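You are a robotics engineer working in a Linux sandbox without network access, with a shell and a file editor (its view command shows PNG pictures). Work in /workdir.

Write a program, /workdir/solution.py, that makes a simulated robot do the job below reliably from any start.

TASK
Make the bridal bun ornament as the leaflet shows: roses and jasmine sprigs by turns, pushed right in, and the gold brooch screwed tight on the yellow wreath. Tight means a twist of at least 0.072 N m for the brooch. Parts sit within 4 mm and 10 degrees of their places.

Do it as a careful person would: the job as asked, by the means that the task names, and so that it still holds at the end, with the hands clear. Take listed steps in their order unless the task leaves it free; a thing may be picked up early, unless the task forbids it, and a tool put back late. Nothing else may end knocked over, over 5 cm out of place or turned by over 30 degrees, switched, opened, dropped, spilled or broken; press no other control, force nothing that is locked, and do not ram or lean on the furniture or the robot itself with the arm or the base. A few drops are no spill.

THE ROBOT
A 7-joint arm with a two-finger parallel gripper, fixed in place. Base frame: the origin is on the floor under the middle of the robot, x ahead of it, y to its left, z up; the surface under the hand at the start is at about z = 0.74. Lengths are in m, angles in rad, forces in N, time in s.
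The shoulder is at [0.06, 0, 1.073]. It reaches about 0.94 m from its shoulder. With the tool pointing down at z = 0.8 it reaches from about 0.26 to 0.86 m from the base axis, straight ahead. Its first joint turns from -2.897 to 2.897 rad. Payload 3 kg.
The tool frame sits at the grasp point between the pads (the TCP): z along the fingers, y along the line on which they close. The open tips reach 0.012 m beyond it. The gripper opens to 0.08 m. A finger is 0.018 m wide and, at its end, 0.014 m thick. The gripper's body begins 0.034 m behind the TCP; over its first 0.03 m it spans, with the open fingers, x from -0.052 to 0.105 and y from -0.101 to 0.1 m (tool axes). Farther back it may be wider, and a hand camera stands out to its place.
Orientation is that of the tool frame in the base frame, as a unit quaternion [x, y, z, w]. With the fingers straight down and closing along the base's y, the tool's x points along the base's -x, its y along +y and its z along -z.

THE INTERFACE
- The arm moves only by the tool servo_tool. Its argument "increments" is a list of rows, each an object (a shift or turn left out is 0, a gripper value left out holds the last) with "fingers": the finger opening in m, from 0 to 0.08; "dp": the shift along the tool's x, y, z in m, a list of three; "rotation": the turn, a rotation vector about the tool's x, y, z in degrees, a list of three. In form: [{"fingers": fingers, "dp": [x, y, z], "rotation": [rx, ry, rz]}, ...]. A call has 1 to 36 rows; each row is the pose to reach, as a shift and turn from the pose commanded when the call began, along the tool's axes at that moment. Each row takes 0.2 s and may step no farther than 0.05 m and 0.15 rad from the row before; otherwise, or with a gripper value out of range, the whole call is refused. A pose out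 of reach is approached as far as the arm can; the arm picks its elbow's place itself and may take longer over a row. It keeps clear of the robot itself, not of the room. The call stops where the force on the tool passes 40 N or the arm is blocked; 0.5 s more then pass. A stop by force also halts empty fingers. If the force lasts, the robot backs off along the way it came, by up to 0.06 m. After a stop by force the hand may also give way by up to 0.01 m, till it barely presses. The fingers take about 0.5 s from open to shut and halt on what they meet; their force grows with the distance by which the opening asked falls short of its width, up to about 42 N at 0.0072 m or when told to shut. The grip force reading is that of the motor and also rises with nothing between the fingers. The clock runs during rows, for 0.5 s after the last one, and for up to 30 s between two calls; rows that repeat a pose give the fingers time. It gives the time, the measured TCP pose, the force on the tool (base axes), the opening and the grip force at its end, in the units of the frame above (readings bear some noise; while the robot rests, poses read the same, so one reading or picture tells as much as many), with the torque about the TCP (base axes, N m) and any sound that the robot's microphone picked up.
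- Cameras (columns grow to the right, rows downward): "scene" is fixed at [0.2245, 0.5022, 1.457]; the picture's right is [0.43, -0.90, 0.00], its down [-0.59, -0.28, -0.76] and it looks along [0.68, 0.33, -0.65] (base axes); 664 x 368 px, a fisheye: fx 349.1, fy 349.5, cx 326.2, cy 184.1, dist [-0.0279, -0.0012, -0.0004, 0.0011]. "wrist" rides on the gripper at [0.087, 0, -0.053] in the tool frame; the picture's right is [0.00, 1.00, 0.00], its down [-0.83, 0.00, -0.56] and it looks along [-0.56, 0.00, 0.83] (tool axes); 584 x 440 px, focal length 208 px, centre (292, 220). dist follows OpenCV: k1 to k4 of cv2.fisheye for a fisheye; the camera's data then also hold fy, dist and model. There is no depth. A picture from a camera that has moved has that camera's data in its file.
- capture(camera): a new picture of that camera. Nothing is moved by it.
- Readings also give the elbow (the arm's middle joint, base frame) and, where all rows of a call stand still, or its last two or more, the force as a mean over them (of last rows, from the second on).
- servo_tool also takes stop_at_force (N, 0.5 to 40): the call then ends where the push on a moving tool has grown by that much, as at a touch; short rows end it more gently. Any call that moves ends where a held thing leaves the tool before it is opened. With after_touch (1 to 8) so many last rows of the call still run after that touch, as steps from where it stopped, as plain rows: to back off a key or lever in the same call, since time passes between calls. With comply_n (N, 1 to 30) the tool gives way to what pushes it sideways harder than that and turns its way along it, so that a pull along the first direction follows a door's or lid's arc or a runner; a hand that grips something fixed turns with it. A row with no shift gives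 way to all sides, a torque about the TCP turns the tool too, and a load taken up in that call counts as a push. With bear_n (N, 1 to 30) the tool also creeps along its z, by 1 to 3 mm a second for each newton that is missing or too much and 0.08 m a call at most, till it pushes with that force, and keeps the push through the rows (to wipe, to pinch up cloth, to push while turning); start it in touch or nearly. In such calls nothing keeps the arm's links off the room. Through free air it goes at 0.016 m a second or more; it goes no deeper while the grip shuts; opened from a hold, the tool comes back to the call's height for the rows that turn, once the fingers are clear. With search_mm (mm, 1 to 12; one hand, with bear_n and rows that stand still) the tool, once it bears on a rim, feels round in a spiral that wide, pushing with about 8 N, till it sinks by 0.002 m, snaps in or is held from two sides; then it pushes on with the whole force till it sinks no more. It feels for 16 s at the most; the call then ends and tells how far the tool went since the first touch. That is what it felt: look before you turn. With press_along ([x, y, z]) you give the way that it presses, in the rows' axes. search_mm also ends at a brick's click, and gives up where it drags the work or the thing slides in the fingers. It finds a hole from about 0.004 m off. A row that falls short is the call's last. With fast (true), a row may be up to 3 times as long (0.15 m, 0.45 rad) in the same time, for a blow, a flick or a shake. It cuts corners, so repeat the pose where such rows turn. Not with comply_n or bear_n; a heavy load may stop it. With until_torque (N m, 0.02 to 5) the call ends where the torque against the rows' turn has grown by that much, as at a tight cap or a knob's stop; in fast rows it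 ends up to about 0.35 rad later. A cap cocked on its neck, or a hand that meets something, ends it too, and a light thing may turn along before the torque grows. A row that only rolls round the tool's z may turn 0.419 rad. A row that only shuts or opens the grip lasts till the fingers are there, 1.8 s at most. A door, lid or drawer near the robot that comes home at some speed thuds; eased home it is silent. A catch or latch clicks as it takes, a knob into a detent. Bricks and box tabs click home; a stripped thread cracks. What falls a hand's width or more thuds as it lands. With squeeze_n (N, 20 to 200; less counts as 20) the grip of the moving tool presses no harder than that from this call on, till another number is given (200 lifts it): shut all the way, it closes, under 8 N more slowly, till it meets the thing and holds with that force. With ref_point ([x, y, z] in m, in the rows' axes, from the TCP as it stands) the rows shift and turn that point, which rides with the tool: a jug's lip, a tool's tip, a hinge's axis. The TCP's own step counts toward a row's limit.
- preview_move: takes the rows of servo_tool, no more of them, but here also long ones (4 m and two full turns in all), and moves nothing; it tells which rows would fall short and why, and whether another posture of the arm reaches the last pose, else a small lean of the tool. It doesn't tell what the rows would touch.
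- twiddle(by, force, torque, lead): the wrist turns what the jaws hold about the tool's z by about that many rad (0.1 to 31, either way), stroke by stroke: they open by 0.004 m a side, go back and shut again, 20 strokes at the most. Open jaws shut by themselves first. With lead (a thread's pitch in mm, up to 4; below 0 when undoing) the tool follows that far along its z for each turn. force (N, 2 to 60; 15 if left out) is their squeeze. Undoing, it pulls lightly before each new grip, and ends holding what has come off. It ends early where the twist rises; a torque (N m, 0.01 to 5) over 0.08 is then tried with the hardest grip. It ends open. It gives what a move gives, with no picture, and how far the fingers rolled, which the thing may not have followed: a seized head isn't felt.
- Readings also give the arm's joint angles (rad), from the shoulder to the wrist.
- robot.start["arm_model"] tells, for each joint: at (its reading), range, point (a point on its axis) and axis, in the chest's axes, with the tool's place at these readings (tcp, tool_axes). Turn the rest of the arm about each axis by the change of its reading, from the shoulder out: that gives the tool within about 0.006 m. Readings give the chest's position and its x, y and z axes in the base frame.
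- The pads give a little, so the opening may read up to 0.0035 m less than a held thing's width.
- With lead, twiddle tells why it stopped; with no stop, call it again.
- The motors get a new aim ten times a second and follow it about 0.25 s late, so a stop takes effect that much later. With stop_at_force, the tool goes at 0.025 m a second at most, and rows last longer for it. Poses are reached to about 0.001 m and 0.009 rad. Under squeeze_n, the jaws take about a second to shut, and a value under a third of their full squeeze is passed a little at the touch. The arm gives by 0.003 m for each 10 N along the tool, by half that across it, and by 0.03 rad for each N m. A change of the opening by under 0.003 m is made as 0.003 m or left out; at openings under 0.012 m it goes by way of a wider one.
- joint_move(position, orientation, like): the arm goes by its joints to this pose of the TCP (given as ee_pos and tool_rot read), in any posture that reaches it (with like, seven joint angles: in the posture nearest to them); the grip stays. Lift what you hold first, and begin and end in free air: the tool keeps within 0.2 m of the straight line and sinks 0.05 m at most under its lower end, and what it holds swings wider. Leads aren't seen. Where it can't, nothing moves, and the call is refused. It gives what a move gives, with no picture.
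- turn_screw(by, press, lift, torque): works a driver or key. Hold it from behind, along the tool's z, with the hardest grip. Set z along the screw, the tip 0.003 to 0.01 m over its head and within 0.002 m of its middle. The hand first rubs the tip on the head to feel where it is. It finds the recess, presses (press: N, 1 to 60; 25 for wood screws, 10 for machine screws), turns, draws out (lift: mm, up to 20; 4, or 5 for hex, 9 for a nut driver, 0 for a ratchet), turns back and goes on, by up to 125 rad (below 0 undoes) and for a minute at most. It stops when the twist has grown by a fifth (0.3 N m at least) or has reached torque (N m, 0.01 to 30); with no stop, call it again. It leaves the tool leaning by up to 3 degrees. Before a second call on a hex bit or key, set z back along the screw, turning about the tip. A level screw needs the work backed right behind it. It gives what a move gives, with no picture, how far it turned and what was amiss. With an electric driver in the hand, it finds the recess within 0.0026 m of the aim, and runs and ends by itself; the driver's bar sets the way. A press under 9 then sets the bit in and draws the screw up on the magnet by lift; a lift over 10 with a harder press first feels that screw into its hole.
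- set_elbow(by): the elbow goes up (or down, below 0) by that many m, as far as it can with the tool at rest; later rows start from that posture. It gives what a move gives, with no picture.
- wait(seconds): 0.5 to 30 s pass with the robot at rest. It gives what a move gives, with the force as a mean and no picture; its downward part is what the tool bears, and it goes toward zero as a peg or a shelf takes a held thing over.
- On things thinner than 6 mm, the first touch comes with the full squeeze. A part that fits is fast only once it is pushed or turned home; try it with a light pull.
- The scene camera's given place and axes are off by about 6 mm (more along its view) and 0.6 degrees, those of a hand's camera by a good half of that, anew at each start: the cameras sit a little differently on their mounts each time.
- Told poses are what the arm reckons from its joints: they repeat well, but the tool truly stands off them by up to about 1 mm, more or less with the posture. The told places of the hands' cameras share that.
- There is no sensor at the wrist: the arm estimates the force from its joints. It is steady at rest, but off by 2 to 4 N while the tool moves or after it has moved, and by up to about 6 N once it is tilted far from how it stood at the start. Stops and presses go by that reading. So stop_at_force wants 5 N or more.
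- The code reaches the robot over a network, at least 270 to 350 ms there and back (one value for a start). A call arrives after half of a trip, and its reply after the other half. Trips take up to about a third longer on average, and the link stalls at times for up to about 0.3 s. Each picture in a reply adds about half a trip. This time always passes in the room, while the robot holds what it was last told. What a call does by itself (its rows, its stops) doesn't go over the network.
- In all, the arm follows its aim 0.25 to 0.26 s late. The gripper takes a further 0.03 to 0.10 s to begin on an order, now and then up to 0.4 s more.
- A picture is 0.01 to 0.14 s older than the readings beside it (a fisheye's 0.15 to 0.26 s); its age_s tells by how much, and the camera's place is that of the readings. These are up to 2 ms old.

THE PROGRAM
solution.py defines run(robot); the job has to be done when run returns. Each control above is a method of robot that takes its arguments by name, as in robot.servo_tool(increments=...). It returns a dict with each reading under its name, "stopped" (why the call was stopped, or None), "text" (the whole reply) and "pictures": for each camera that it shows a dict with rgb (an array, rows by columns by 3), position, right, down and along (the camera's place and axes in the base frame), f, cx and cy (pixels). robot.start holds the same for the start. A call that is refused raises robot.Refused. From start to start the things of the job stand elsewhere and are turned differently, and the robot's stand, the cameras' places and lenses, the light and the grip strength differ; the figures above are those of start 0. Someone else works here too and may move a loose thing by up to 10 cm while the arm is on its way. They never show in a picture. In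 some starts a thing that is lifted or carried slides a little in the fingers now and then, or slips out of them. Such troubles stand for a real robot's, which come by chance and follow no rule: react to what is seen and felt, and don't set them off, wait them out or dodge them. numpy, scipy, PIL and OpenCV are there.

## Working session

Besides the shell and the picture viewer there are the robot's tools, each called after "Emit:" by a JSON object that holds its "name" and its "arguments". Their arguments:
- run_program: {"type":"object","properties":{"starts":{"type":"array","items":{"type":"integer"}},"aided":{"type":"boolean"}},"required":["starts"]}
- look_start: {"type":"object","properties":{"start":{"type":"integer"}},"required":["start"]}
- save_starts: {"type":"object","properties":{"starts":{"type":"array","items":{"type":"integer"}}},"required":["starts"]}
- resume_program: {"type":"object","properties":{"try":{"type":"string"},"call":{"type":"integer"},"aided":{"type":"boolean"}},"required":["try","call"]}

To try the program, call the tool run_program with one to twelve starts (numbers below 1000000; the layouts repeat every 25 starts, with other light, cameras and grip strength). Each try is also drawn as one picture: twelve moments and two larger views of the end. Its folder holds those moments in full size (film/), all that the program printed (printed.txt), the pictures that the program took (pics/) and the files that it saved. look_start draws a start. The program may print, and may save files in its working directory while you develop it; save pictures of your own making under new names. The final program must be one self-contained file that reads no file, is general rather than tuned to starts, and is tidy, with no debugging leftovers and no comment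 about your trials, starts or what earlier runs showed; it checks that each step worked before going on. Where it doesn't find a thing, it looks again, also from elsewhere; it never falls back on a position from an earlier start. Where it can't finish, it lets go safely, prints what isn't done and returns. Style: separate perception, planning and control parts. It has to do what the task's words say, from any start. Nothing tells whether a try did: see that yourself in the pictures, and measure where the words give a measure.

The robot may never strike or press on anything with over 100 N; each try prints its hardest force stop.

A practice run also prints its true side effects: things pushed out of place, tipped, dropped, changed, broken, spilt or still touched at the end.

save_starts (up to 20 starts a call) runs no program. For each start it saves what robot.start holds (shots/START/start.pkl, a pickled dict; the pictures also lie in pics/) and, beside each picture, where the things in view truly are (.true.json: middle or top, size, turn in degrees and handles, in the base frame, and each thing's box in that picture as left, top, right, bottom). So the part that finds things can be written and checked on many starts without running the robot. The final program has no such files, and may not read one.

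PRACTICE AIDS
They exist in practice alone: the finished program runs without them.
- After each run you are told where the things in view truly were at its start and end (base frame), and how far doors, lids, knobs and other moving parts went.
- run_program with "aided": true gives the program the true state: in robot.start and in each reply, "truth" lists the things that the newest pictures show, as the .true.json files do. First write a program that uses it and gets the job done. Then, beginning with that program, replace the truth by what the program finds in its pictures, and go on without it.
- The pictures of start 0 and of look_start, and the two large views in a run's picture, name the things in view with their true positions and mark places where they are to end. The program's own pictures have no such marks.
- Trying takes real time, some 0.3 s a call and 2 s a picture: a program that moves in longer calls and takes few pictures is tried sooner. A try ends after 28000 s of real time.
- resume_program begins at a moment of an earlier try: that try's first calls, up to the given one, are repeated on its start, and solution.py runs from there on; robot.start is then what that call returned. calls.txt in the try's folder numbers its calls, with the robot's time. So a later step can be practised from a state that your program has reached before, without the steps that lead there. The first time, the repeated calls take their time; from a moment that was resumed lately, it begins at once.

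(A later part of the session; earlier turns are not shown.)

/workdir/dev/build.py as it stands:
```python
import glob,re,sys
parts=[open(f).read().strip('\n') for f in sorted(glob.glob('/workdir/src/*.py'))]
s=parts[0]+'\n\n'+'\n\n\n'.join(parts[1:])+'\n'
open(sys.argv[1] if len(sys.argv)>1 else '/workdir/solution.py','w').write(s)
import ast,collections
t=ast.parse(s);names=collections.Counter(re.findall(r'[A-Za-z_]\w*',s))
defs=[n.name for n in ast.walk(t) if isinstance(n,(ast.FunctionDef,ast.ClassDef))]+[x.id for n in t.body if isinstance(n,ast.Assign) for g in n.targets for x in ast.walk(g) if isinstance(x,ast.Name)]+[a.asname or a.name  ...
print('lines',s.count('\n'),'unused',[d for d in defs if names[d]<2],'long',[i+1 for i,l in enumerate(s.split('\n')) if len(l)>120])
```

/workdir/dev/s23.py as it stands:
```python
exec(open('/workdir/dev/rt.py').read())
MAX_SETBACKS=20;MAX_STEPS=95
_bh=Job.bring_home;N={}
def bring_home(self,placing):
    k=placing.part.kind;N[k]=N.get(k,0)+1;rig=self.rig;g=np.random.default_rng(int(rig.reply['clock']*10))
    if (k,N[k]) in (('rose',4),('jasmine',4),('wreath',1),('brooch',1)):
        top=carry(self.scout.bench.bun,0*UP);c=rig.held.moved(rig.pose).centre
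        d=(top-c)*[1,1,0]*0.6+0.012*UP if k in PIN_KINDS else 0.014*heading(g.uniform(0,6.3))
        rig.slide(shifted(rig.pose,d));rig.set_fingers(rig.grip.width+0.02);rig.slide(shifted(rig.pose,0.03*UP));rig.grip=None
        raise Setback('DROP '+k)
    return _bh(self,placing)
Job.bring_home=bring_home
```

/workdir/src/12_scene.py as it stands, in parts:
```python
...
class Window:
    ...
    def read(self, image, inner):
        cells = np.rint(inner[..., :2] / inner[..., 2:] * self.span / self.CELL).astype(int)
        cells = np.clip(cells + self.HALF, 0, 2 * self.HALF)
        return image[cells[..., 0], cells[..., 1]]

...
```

```bash
cd /workdir && ls && ls runs | tail -15 && wc -l src/*.py && cat solution.py | head -5
```

```text
an.py
dev
old
pics
runs
shots
sol_v1.py
solution.py
src
start0
051_start70
051_start71
051_start72
051_start73
051_start74
051_start83
051_start84
051_start86
052_start68
053_start68
054_start62
054_start63
054_start69
054_start84
054_start86
    18 src/00_head.py
    64 src/03_const.py
    92 src/05_geom.py
    26 src/06_hand.py
   282 src/10_view.py
   682 src/12_scene.py
   149 src/20_arm.py
   201 src/22_route.py
   352 src/24_grasp.py
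   182 src/30_rig.py
   488 src/40_job.py
  2536 total
exec(open('/workdir/dev/s23.py').read())
```

```bash
cd /workdir && cat src/40_job.py
```

```text
class Scout:
    """Takes the camera round, and keeps what is known: the bench, the loose parts, the seats
    that are taken with the height of the part over its home, how far aside of its seat's axis each of
    these was last seen, and how many parts have been searched for in vain."""

    def __init__(self, rig):
        self.rig, self.bench, self.calibrated = rig, None, False
        self.loose, self.taken, self.aside, self.lost = [], {}, {}, 0

    def parts(self, without=None):
        return ([part for part in self.loose if part is not without]
                + [seated_part(self.bench, seat).raised(height)
                   for seat, height in self.taken.items() if seat != without])

    def obstacles(self, without=None):
        return obstacles_at(self.bench, self.parts(without))

    def missing(self):
        """How many parts are neither known to lie somewhere, nor seated, nor held."""
        kinds = [part.kind for part in (*self.parts(), self.rig.held) if part]
        return sum(max(len(seats) - kinds.count(kind), 0) for kind, seats in SEATS.items())

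    def look(self, target, eye, yaw, obstacles=None):
        """A view of the target from about that eye and yaw."""
        rig, obstacles = self.rig, obstacles or self.obstacles()
        opening = WIDE_OPEN if rig.grip is None else None
        poses = vantages(rig.arm, obstacles, target, eye, yaw, opening or rig.opening, rig.held)
        rig.travel(poses[:, None], obstacles, opening)
        return rig.view()

    def tour(self, stops):
        """Views from those of the stops that can be reached. A stop is (target, eye, yaw in
        degrees) in the board's frame."""
        board, views = self.bench.board, []
        facing = np.arctan2(board[1, 0], board[0, 0])
        for target, eye, yaw in stops:
            with suppress(Setback):
                views.append(self.look(carry(board, target), carry(board, eye), facing + np.radians(yaw)))
        if len(views) < 2:
            raise Setback("the camera cannot be taken round")
        return views

    def close_ups(self, target, yaw=None):
        """Two near views of a spot, from either side."""
        yaw = yaw_and_lean(self.rig.pose[:3, :3])[0] if yaw is None else yaw
        eye = target + 0.14 * UP - 0.04 * heading(yaw)
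        eyes = sorted((eye + side * heading(yaw + np.pi / 2) for side in (-0.05, 0.05)),
                      key=lambda eye: norm(eye - carry(self.rig.pose, CAMERA_ON_TOOL)))
        return [self.look(target, eye, yaw) for eye in eyes]

    def overlook(self, spot):
        bearing = self.rig.arm.bearing(spot)
        return self.look(spot, spot + 0.38 * UP - 0.15 * heading(bearing), bearing,
                         None if self.bench else unknown_room())

    def seek_board(self):
        """Follows what shows of the board, or else looks round, till one view holds all of it."""
        view = self.rig.view()
        ahead = self.rig.arm.bearing(self.rig.pose[:3, 3])
        for swing in (0.0, 0.7, -0.7, 1.4, -1.4):
            for _ in range(3):
                board, whole = find_board(view)
                if whole:
                    return board, view
                if board is None or norm(board[:2, 3]) > 0.95:
                    break
                view = self.overlook(board[:3, 3])
            view = self.overlook(0.6 * heading(ahead + swing) + TABLE_Z * UP)
        raise Setback("the board is not to be seen")

    def map_bench(self):
        """Finds the board, calibrates the camera on it and maps all that lies round it."""
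        board, overview = self.seek_board()
        self.rig.camera.learn_colours(overview, board)
        self.bench = survey_bench([overview], board, find_bun([overview], board, board[:3, :3]))
        views = [overview, *self.tour(FRONT_STOPS + BUN_STOPS + BACK_STOPS)]
        frames = calibrate(self.rig.camera, views, board, find_bun(views, board, board[:3, :3]))
        if frames is None:
            raise Setback("the views of the board do not agree")
        self.bench, self.calibrated = survey_bench(views, *frames), True
        self.loose = find_parts(views, self.bench)

    def place_bun(self, views, guess):
        """Places the bun anew near a guess: by the blooms in it, and more finely by its free
        eyelets or by what is on its post. Tells whether the views show it there."""
        pins = [seated_part(replace(self.bench, bun=guess), seat).raised(height)
                for seat, height in self.taken.items() if seat not in SEATED_TOPS]
        rough = fit_blooms(views, guess, pins) if len(pins) > 6 else None
        guess = guess if rough is None else rough
        bun = refit(guess, lambda pose, reach: [mark for view in views
                                                for mark in bun_marks(view, pose, reach, self.taken)], 2)
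        if bun is None:
            top = "brooch" if "brooch" in self.taken else "wreath"
            disc_seen = fit_disc(views, Part(top, carry(guess, SEATED_TOPS[top] * UP), UP))
            bun = shifted(guess, (disc_seen.centre - guess[:3, 3]) * [1, 1, 0]) if disc_seen else rough
        if bun is not None:
            self.bench = replace(self.bench, bun=bun)
        return bun is not None

    def survey(self):
        """Looks over the whole bench and places the board, the bun and all parts anew."""
        for _ in range(2):
            views = self.tour(SURVEY_STOPS)
            board = refit(self.bench.board, lambda pose, reach: [mark for view in views
                                                                 for mark in holder_marks(view, pose, reach)], 8)
            if board is not None:
                break
            self.bench = replace(self.bench, board=self.seek_board()[0])
        else:
            raise Setback("the board cannot be placed")
        self.bench = replace(self.bench, board=board)
        if not (self.place_bun(views, self.bench.bun)
                or self.place_bun(views, find_bun(views, board, self.bench.bun[:3, :3], self.taken))):
            raise Setback("the bun cannot be placed")
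        self.loose = []
        self.gather(views)
        if self.missing() > self.lost:
            self.gather(self.check_seats(), BUN_LEVELS)
        if self.missing() > self.lost:
            self.gather(views + self.tour(WIDER_STOPS))
        self.lost = self.missing()

    def gather(self, views, heights=TABLE_LEVELS):
        self.loose += find_parts(views, self.bench, self.parts(), heights)

    def inspect(self, part, yaw=None):
        """Places a part and its neighbours anew from close by, and gives the part."""
        views = self.close_ups(part.centre, yaw)
        near = [other for other in self.loose if norm(other.centre - part.centre) < 0.075
                and all(view.shows(other.balls[:, :3]).all() for view in views)]
        found = {}
        for old in dict.fromkeys([part, *near]):
            self.loose.remove(old)
            found[old] = find_again(views, self.bench, old, self.parts())
            self.loose += [found[old]] if found[old] else []
        if self.missing():
            self.gather(views)
        if found[part] is None:
            raise Setback(f"the {part.kind} is not where it was")
        return found[part]

    def sight_bun(self, yaw=None):
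        """Places the bun anew from close by, and gives the views."""
        views = self.close_ups(carry(self.bench.bun, PLATE_HEIGHT * UP), yaw)
        if not self.place_bun(views, self.bench.bun):
            self.lost = -1
            raise Setback("the bun is not where it was")
        return views

    def check_seats(self):
        """Measures how far in each seated part is. A seat counts as free again if not even the
        colour of its part shows there, from a second side either. Gives the views."""
        unseen, yaw, shown = list(self.taken), None, set()
        for _ in range(2):
            views = self.sight_bun(yaw)
            for seat in list(unseen):
                home = seated_part(self.bench, seat)
                covered = seat == "wreath" and "brooch" in self.taken
                seen = home if covered else find_seated(views, self.bench, home, self.parts(seat))
                if seen is not None:
                    self.taken[seat] = seen.height_over(home)
                    self.aside[seat] = seen.centre - home.at(self.taken[seat])
                    unseen.remove(seat)
                elif all(shows_colour(view, home.raised(self.taken[seat])) for view in views):
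                    shown.add(seat)
            if not unseen:
                break
            yaw = yaw_and_lean(self.rig.pose[:3, :3])[0] - np.copysign(1.2, self.rig.arm.roll(self.rig.pose))
        for seat in set(unseen) - shown:
            del self.taken[seat]
        return views


class Job:
    """The steps of the job."""

    def __init__(self, robot):
        self.rig = Rig(robot)
        self.scout = Scout(self.rig)
        self.pick = None
        self.tried, self.judged, self.finished = [], [], []
        self.nudged, self.tight = 0, False

    def free_seats(self, kind):
        return [seat for seat in SEATS[kind] if seat not in self.scout.taken]

    def unfinished_seats(self):
        """The taken seats whose part isn't right home."""
        return [seat for seat, height in self.scout.taken.items()
                if height > RIGHT_HOME or (seat == "brooch" and not self.tight)]

    def resting_places(self, kind):
        """Where a part can be laid down and stays easy to grip once all pins are in."""
        scout = self.scout
        pins = [seated_part(scout.bench, seat) for seat in range(10)]
        return resting_places(self.rig.arm, obstacles_at(scout.bench, scout.parts() + pins), scout.bench, kind)

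    def plan(self, parts, seats):
        """The picks for the easiest of the parts; makeshift grips only come in where no square
        one is good, and a pick like one that has failed comes late."""
        arm, scout = self.rig.arm, self.scout
        places, plans = self.resting_places(parts[0].kind), []
        for picks_of in (square_picks, makeshift_picks):
            for part in parts:
                obstacles = scout.obstacles(part)
                picks = [replace(pick, cost=pick.cost + RETRY_COST * likeness(pick.pose, self.tried))
                         for pick in picks_of(arm, obstacles, part)]
                plans += with_sequels(arm, obstacles, scout.bench, picks, seats, places)
                plans.sort(key=lambda pick: pick.cost)
                if plans and (picks_of is makeshift_picks or plans[0].cost < RETRY_COST):
                    break
            if plans and plans[0].cost < GOOD_COST:
                break
            parts = [plans[0].part] if plans else parts
        return [pick for pick in plans if pick.part is plans[0].part][:16]

    def go_to(self, options):
        """Goes to where the last straight move of the best reachable pick or placing begins;
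        empty fingers are set for it first."""
        rig = self.rig
        if not options:
            raise Setback("there is no room for the hand")
        options = in_order(rig.arm, rig.pose, options, self.tried)
        if rig.grip is None:
            rig.ready_fingers(options[0].opening, self.scout.obstacles())
            options = [option for option in options if option.opening == options[0].opening]
        try:
            options = [options[rig.travel([option.way() for option in options], self.scout.obstacles())]]
        finally:
            self.tried.append(options[0].pose)
        return options[0]

    def take(self, picks):
        """Grips a part and lifts it."""
        rig, scout = self.rig, self.scout
        self.pick = pick = self.go_to(picks)
        self.nudged = 0
        seen = glimpse(rig.view(), scout.bench, pick.part, scout.parts(pick.part))
        if seen is None or norm(seen.centre - pick.part.centre) > 0.003:
            raise Setback(f"the {pick.part.kind} has moved")
        try:
            if rig.feel_to(pick.pose) > 0.004:
                raise Setback("the hand met something on its way down")
            rig.shut_on(pick.grip)
            held = pick.part.moved(np.linalg.inv(rig.pose))
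            held.centre[1] = pick.grip.held.centre[1]
            rig.grip = replace(pick.grip, held=held)
        finally:
            rig.slide(pick.way()[0])
        rig.check_hold()
        scout.loose.remove(pick.part)

    def sight_held(self):
        """Measures how the part lies in the fingers, and gives the view."""
        rig, scout = self.rig, self.scout
        rig.check_hold()
        view, expected = rig.pinched(rig.view()), rig.held.moved(rig.pose)
        seen = glimpse(view, scout.bench, expected, scout.parts())
        if seen is None or norm(seen.centre - expected.centre) > 0.005 or seen.axis @ expected.axis < np.cos(0.17):
            raise Setback(f"the {expected.kind} has slid in the fingers")
        rig.grip.held = seen.moved(np.linalg.inv(rig.pose))
        return view

    def let_go(self, placing):
        rig = self.rig
        rig.grip = None
        if rig.opening < placing.opening - 0.002:
            rig.set_fingers(placing.opening)
        rig.slide(frame(rig.pose[:3, :3], placing.way()[0, :3, 3]))

    def lay_down(self):
        """Lays the held part in a clear spot, or else back where it was."""
        rig, scout = self.rig, self.scout
        try:
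            placing = self.go_to(layings(rig.arm, scout.obstacles(), rig.grip, self.resting_places(rig.held.kind))[:40])
        except Setback:
            if rig.grip is None:
                raise
            placing = self.go_to([self.pick.undone()])
        rig.feel_to(placing.pose, 0.003)
        scout.loose.append(placing.part)
        self.let_go(placing)

    def bring_home(self, placing):
        """Takes the held part into its seat and tells how far over its home it may still be. A
        pin that fits tightly slides back in the light grip; it is left standing in its eyelet."""
        rig, scout, how = self.rig, self.scout, HANDLING[placing.part.kind]
        home, before = seated_part(scout.bench, placing.seat), self.sight_held()
        placing.pose = aligned(placing.pose, rig.held, placing.part)
        try:
            rig.feel_to(aligned(placing.pose, rig.held, home.raised(how.engaged + 0.008)), 0.004)
            rig.feel_to(aligned(placing.pose, rig.held, home.raised(how.probe)), 0.002)
            slid = 0.0
            if home.kind in PIN_KINDS:
                slid = slide_between(before, rig.pinched(rig.view()), rig.held, scout.bench, scout.parts())
            elif home.kind == "wreath":
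                self.sight_held()
            height = np.inf if slid is None else rig.held.moved(rig.pose).height_over(home) + slid
            if height > how.engaged:
                raise Setback(f"the {home.kind} does not go in")
        except Setback:
            rig.slide(placing.way()[0], 0.004)
            raise
        if how.probe > placing.part.height_over(home) + 0.001 and slid < 0.0023:
            rig.feel_to(placing.pose, 0.002)
        return height

    def run_down(self):
        """Spins the brooch down the free part of its thread."""
        self.rig.grip = None
        for _ in range(2):
            self.rig.call("twiddle", by=FREE_RUN / 2, force=15, torque=0.06, lead=1.0)
            if "twist" in self.rig.stopped:
                break

    def screw_tight(self):
        """Turns the brooch, which stands between the open fingers, on till it is tight."""
        rig, how, firm = self.rig, HANDLING["brooch"], 0
        height = rig.pose[2, 3]
        for _ in range(16):
            rig.wind_back([*rig.pose[:2, 3], height])
            rig.set_fingers(how.pinch)
            if not rig.feels_hold():
                rig.set_fingers(how.release)
                return
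            angle = 0.0
            while np.isfinite(angle) and firm < FIRM_TWISTS and rig.roll_left() > 2 * SHORT_TWIST:
                angle = rig.twist()
                firm = firm + 1 if angle < SHORT_TWIST else 0
            rig.ease_off(how.release)
            self.tight = firm == FIRM_TWISTS
            if self.tight:
                return

    def fit(self, seats):
        """Sets the held part in one of the seats, if it is held well enough for that."""
        rig, scout = self.rig, self.scout
        placings = seatings(rig.arm, scout.obstacles(), scout.bench, rig.grip, seats)
        if placings:
            best = in_order(rig.arm, rig.pose, placings, self.tried)[0]
            scout.sight_bun(yaw_and_lean(best.pose[:3, :3])[0])
            placing = self.go_to(seatings(rig.arm, scout.obstacles(), scout.bench, rig.grip, seats))
            scout.taken[placing.seat] = self.bring_home(placing)
            self.tried, self.finished = [], [seat for seat in self.finished if seat != placing.seat]
            if placing.seat == "brooch":
                self.run_down()
                self.screw_tight()
            self.let_go(placing)
            if placing.part.kind not in PIN_KINDS:
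                scout.check_seats()

    def straighten(self, placing, height, aside):
        """Sets the fingertips on a pin that stands cocked in its eyelet and draws its head onto the axis."""
        rig, axis = self.rig, placing.part.axis
        if placing.part.kind in PIN_KINDS and height > 0.0035 and norm(aside) > 0.0025:
            rig.slide(shifted(rig.pose, aside))
            rig.push_to(shifted(placing.pose, aside + (height - 0.002) * axis), TOUCH)
            rig.slide(shifted(rig.pose, -1.6 * aside - 0.0015 * axis), 0.001, stop_at_force=2 * TOUCH)

    def finish(self, seat):
        """Pushes a seated part right in with the fingertips, harder each time that it is needed,
        or screws the brooch on further; then looks how it sits."""
        rig, scout = self.rig, self.scout
        home = seated_part(scout.bench, seat)
        placing = self.go_to(finishings(rig.arm, scout.obstacles(seat), home, scout.taken[seat]))
        force, beyond = PRESSES[self.finished.count(seat)]
        self.finished.append(seat)
        if seat == "brooch":
            rig.feel_to(placing.pose)
            self.screw_tight()
        else:
            self.straighten(placing, scout.taken[seat], scout.aside.pop(seat, 0 * UP))
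            rig.push_to(shifted(placing.pose, -beyond * home.axis), force)
        scout.taken[seat] = 0.0
        self.let_go(placing)
        scout.check_seats()

    def nudge(self, part):
        """Pushes a part with a fingertip to where it is easier to grip; tells whether there is a way to."""
        rig, scout = self.rig, self.scout
        placings = nudges(rig.arm, scout.obstacles(part), scout.bench, part)
        self.nudged += 1
        if placings:
            placing = self.go_to(placings)
            shift = placing.part.centre - part.centre
            if rig.feel_to(placing.pose) < 0.004:
                short = rig.feel_to(shifted(placing.pose, shift + NUDGE_SLACK * unit(shift)))
                scout.loose[scout.loose.index(part)] = replace(part, centre=placing.part.centre - short * unit(shift))
                rig.slide(shifted(rig.pose, 0.003 * (UP - unit(shift))))
            rig.slide(shifted(rig.pose, placing.back))
        return bool(placings)

    def awkward(self, picks):
        """Whether the best of the picks is too shallow to trust, or picks there have failed twice."""
        if not picks:
            return True
        held, spot = picks[0].grip.held, picks[0].pose[:3, 3]
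        return (held.middle[2] > HANDLING[held.kind].trusted
                or sum(norm(pose[:3, 3] - spot) < 0.015 for pose in self.tried) > 1)

    def advance(self, parts, seats):
        """Takes the easiest of the parts and, if the grip allows, sets it in one of the seats; one
        that lies awkwardly is nudged instead. Tells whether any of them can be gripped."""
        picks = self.plan(parts, seats) if parts else []
        if not picks:
            return False
        part = self.scout.inspect(picks[0].part, yaw_and_lean(picks[0].pose[:3, :3])[0])
        seats = seats if part.kind in PIN_KINDS or part.axis[2] > UPRIGHT else ()
        picks = self.plan([part], seats)
        if not (self.awkward(picks) and self.nudged < 2 and self.nudge(part)):
            self.take(picks)
            self.fit(seats)
        return True

    def clear_round_bun(self):
        """Takes up a part that the pins would hem in; tells whether there was one."""
        scout = self.scout
        for part in list(scout.loose):
            if all(norm(part.centre - spot) > 0.01 for spot in self.judged):
                seats = self.free_seats("rose") if part.kind == "rose" else ()
                moved = hemmed_in(self.rig.arm, scout.bench, part) and self.advance([part], seats)
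                self.judged.append(part.centre)
                if moved:
                    return True
        return False

    def add_part(self):
        """Takes up the next part in the leaflet's order, or else a pin that lies in its way;
        tells whether there was one."""
        scout = self.scout
        for kind in filter(self.free_seats, SEATS):
            wanted = [part for part in scout.loose if part.kind == kind]
            in_the_way = [pin for pin in scout.loose if pin.kind in PIN_KINDS and pin.kind != kind
                          and any(norm(pin.centre - part.centre) < 0.06 for part in wanted)]
            if kind == "brooch" and "wreath" not in scout.taken:
                break
            if (self.advance(wanted, self.free_seats(kind)) or self.advance(in_the_way, ())
                    or any(self.nudged < 5 and self.nudge(scout.inspect(part)) for part in wanted[:1])):
                return True
        return False

    def step(self):
        """Does the next thing that is to be done; tells whether there was one."""
        scout = self.scout
        unfinished = [seat for seat in self.unfinished_seats() if self.finished.count(seat) < len(PRESSES)]
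        if not scout.calibrated:
            scout.map_bench()
        elif scout.missing() > scout.lost:
            scout.survey()
        elif self.rig.grip:
            self.lay_down()
        elif unfinished:
            self.finish(unfinished[0])
        else:
            return self.clear_round_bun() or self.add_part()
        return True

    def work(self):
        setbacks = 0
        for _ in range(MAX_STEPS):
            try:
                if not self.step():
                    break
            except Setback as setback:
                print(f"Trying again: {setback}.")
                setbacks += 1
                if setbacks > MAX_SETBACKS:
                    break

    def leave(self):
        """Lays down what is still held, takes the hand clear and tells what isn't done."""
        rig, scout = self.rig, self.scout
        with suppress(Setback):
            if rig.grip:
                self.lay_down()
            if scout.bench:
                scout.overlook(scout.bench.bun[:3, 3])
        undone = [f"{len(self.free_seats(kind))} x {kind} not fitted" for kind in filter(self.free_seats, SEATS)]
        undone += [f"a {seated_part(scout.bench, seat).kind} not right home" for seat in self.unfinished_seats()]
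        print(f"Not done: {', '.join(undone)}." if undone else "The ornament is finished.")


def run(robot):
    job = Job(robot)
    job.work()
    job.leave()
```

```bash
cd /workdir && python dev/build.py && cp solution.py sol_v2.py && wc -l solution.py && python -c "import ast;ast.parse(open('solution.py').read())" && cat src/00_head.py src/03_const.py
```

```text
lines 2536 unused [] long []
2536 solution.py
"""Makes the bridal bun ornament: five roses and five jasmine sprigs by turns in the
bun's eyelets, then the wreath on the post, then the brooch screwed down on it.

The file has four parts: geometry, perception (wrist camera only), planning and control.
"""
from contextlib import suppress
from dataclasses import dataclass, field, replace
from functools import cached_property, lru_cache, partial
from itertools import product

import cv2
import numpy as np
from scipy import ndimage
from scipy.optimize import least_squares
from scipy.spatial import KDTree
from scipy.spatial.distance import cdist
from scipy.spatial.transform import Rotation

# =============================================================================
# The parts' measures (m). The board frame lies in the middle of the board's top face,
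# x along the board and y away from the robot. A pin's places count along its axis from
# the middle of the head, towards the bloom.
# =============================================================================

TABLE_Z = 0.74
BOARD_HALF = np.array([0.32, 0.115])
BOARD_THICK = 0.012

HOLDERS = np.array([(side * x, y, 0.026) for side in (-1, 1) for x, y in
                    ((0.135, -0.075), (0.135, 0.0), (0.135, 0.075), (0.2, -0.04), (0.2, 0.04))])
HOLDER_BORE = 0.0024
STANDS = np.array([(-0.275, 0.0, 0.008), (0.27, 0.0, 0.008)])

EYELET_RING, EYELET_HEIGHT, EYELET_RIM = 0.0448, 0.0567, 0.00575
EYELET_LEAN = np.radians(25.0)
PLATE_HEIGHT, PLATE_RADIUS, POST_HEIGHT = 0.063, 0.011, 0.082

LEAFLET_WIDTH, LEAFLET_LENGTH, LEAFLET_LEAN = 0.42, 0.282, np.radians(20.0)

HEAD_TOP, CALYX_FOOT, PIN_TIP = 0.01, -0.018, -0.042
PIN_KINDS, SEATED_HEIGHT = ("rose", "jasmine"), 0.018

# The seats of each kind, in the leaflet's order: the eyelets by their numbers, then the post.
SEATS = {"rose": (0, 2, 4, 6, 8), "jasmine": (1, 3, 5, 7, 9), "wreath": ("wreath",), "brooch": ("brooch",)}
SEATED_TOPS = {"wreath": 0.075, "brooch": 0.092}

# The convex pieces of each kind of pin: their tint and outline as (place, radius).
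STALK = (("stalk", ((PIN_TIP, 0.0005), (-0.04, 0.0013), (-0.037, 0.002), (CALYX_FOOT, 0.002))),
         ("stalk", ((CALYX_FOOT, 0.005), (-0.013, 0.0056))),
         ("stalk", ((-0.013, 0.0056), (-0.009, 0.0072))))
OUTLINES = {
    "rose": STALK + (("red", ((-0.009, 0.007), (-0.0065, 0.01), (-0.003, 0.0122),
                              (0.005, 0.0135), (0.008, 0.0103), (HEAD_TOP, 0.0068))),),
    "jasmine": STALK + (("white", ((-0.0055, 0.0078), (-0.0038, 0.0108), (0.0005, 0.013),
                                   (0.003, 0.0118), (0.0085, 0.0066), (0.0102, 0.0015))),),
}

# Rings of balls that fill each kind of part: (place, the ring's radius, the balls' radius, count).
PIN_BULK = ((0.0, 0.0038, 0.0102, 6), (-0.014, 0.0, 0.0065, 1), (-0.022, 0.0, 0.003, 1),
            (-0.028, 0.0, 0.003, 1), (-0.034, 0.0, 0.003, 1), (-0.04, 0.0, 0.002, 1))
BULK = {"rose": PIN_BULK, "jasmine": PIN_BULK,
        "wreath": ((-0.008, 0.023, 0.0065, 16), (-0.008, 0.013, 0.005, 10), (-0.005, 0.004, 0.006, 6)),
        "brooch": ((-0.009, 0.007, 0.0105, 8),)}

# The wreath's and the brooch's face as rings of colour: (weight, tint, inner and outer radius),
# and the round edges on the wreath's top: (radius, colour weights that make the inside the brighter).
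FACES = {"wreath": ((1.5, "yellow", 0.018, 0.026), (-1.5, "yellow", 0.0, 0.012),
                    (0.5, "white", 0.004, 0.009)),
         "brooch": ((0.8, "red", 0.0, 0.006), (0.9, "white", 0.009, 0.014))}
WREATH_EDGES = ((0.009, (0.3, 0.3, 0.3)), (0.0033, (-0.3, -0.3, -0.3)))

# Their skins, for when they lie anyhow: the outline as (place, radius) from the middle of the top round
# to the middle of the underside, with the tint up to each point. The wreath's two sides are alike.
SKINS = {"wreath": ((0.0, 0.009, "white"), (-0.001, 0.017, "green"), (0.0, 0.022, "yellow"),
                    (-0.002, 0.0275, "yellow"), (-0.0095, 0.0275, "yellow"), (-0.0115, 0.022, "yellow"),
                    (-0.0105, 0.017, "yellow"), (-0.0115, 0.009, "green"), (-0.0115, 0.0, "white")),
         "brooch": ((0.001, 0.004, "red"), (0.0, 0.008, "red"), (0.0, 0.0125, "white"), (-0.0035, 0.015, "white"),
                    (-0.008, 0.0155, "gold"), (-0.013, 0.0155, "gold"), (-0.017, 0.0155, "gold"),
                    (-0.017, 0.012, "gold"), (-0.017, 0.007, "gold"), (-0.017, 0.0, "gold"))}

# The height of the brooch's middle as it lies on its face, on its side and on its back.
BROOCH_RESTS = (0.009, 0.0158, 0.0085)
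```

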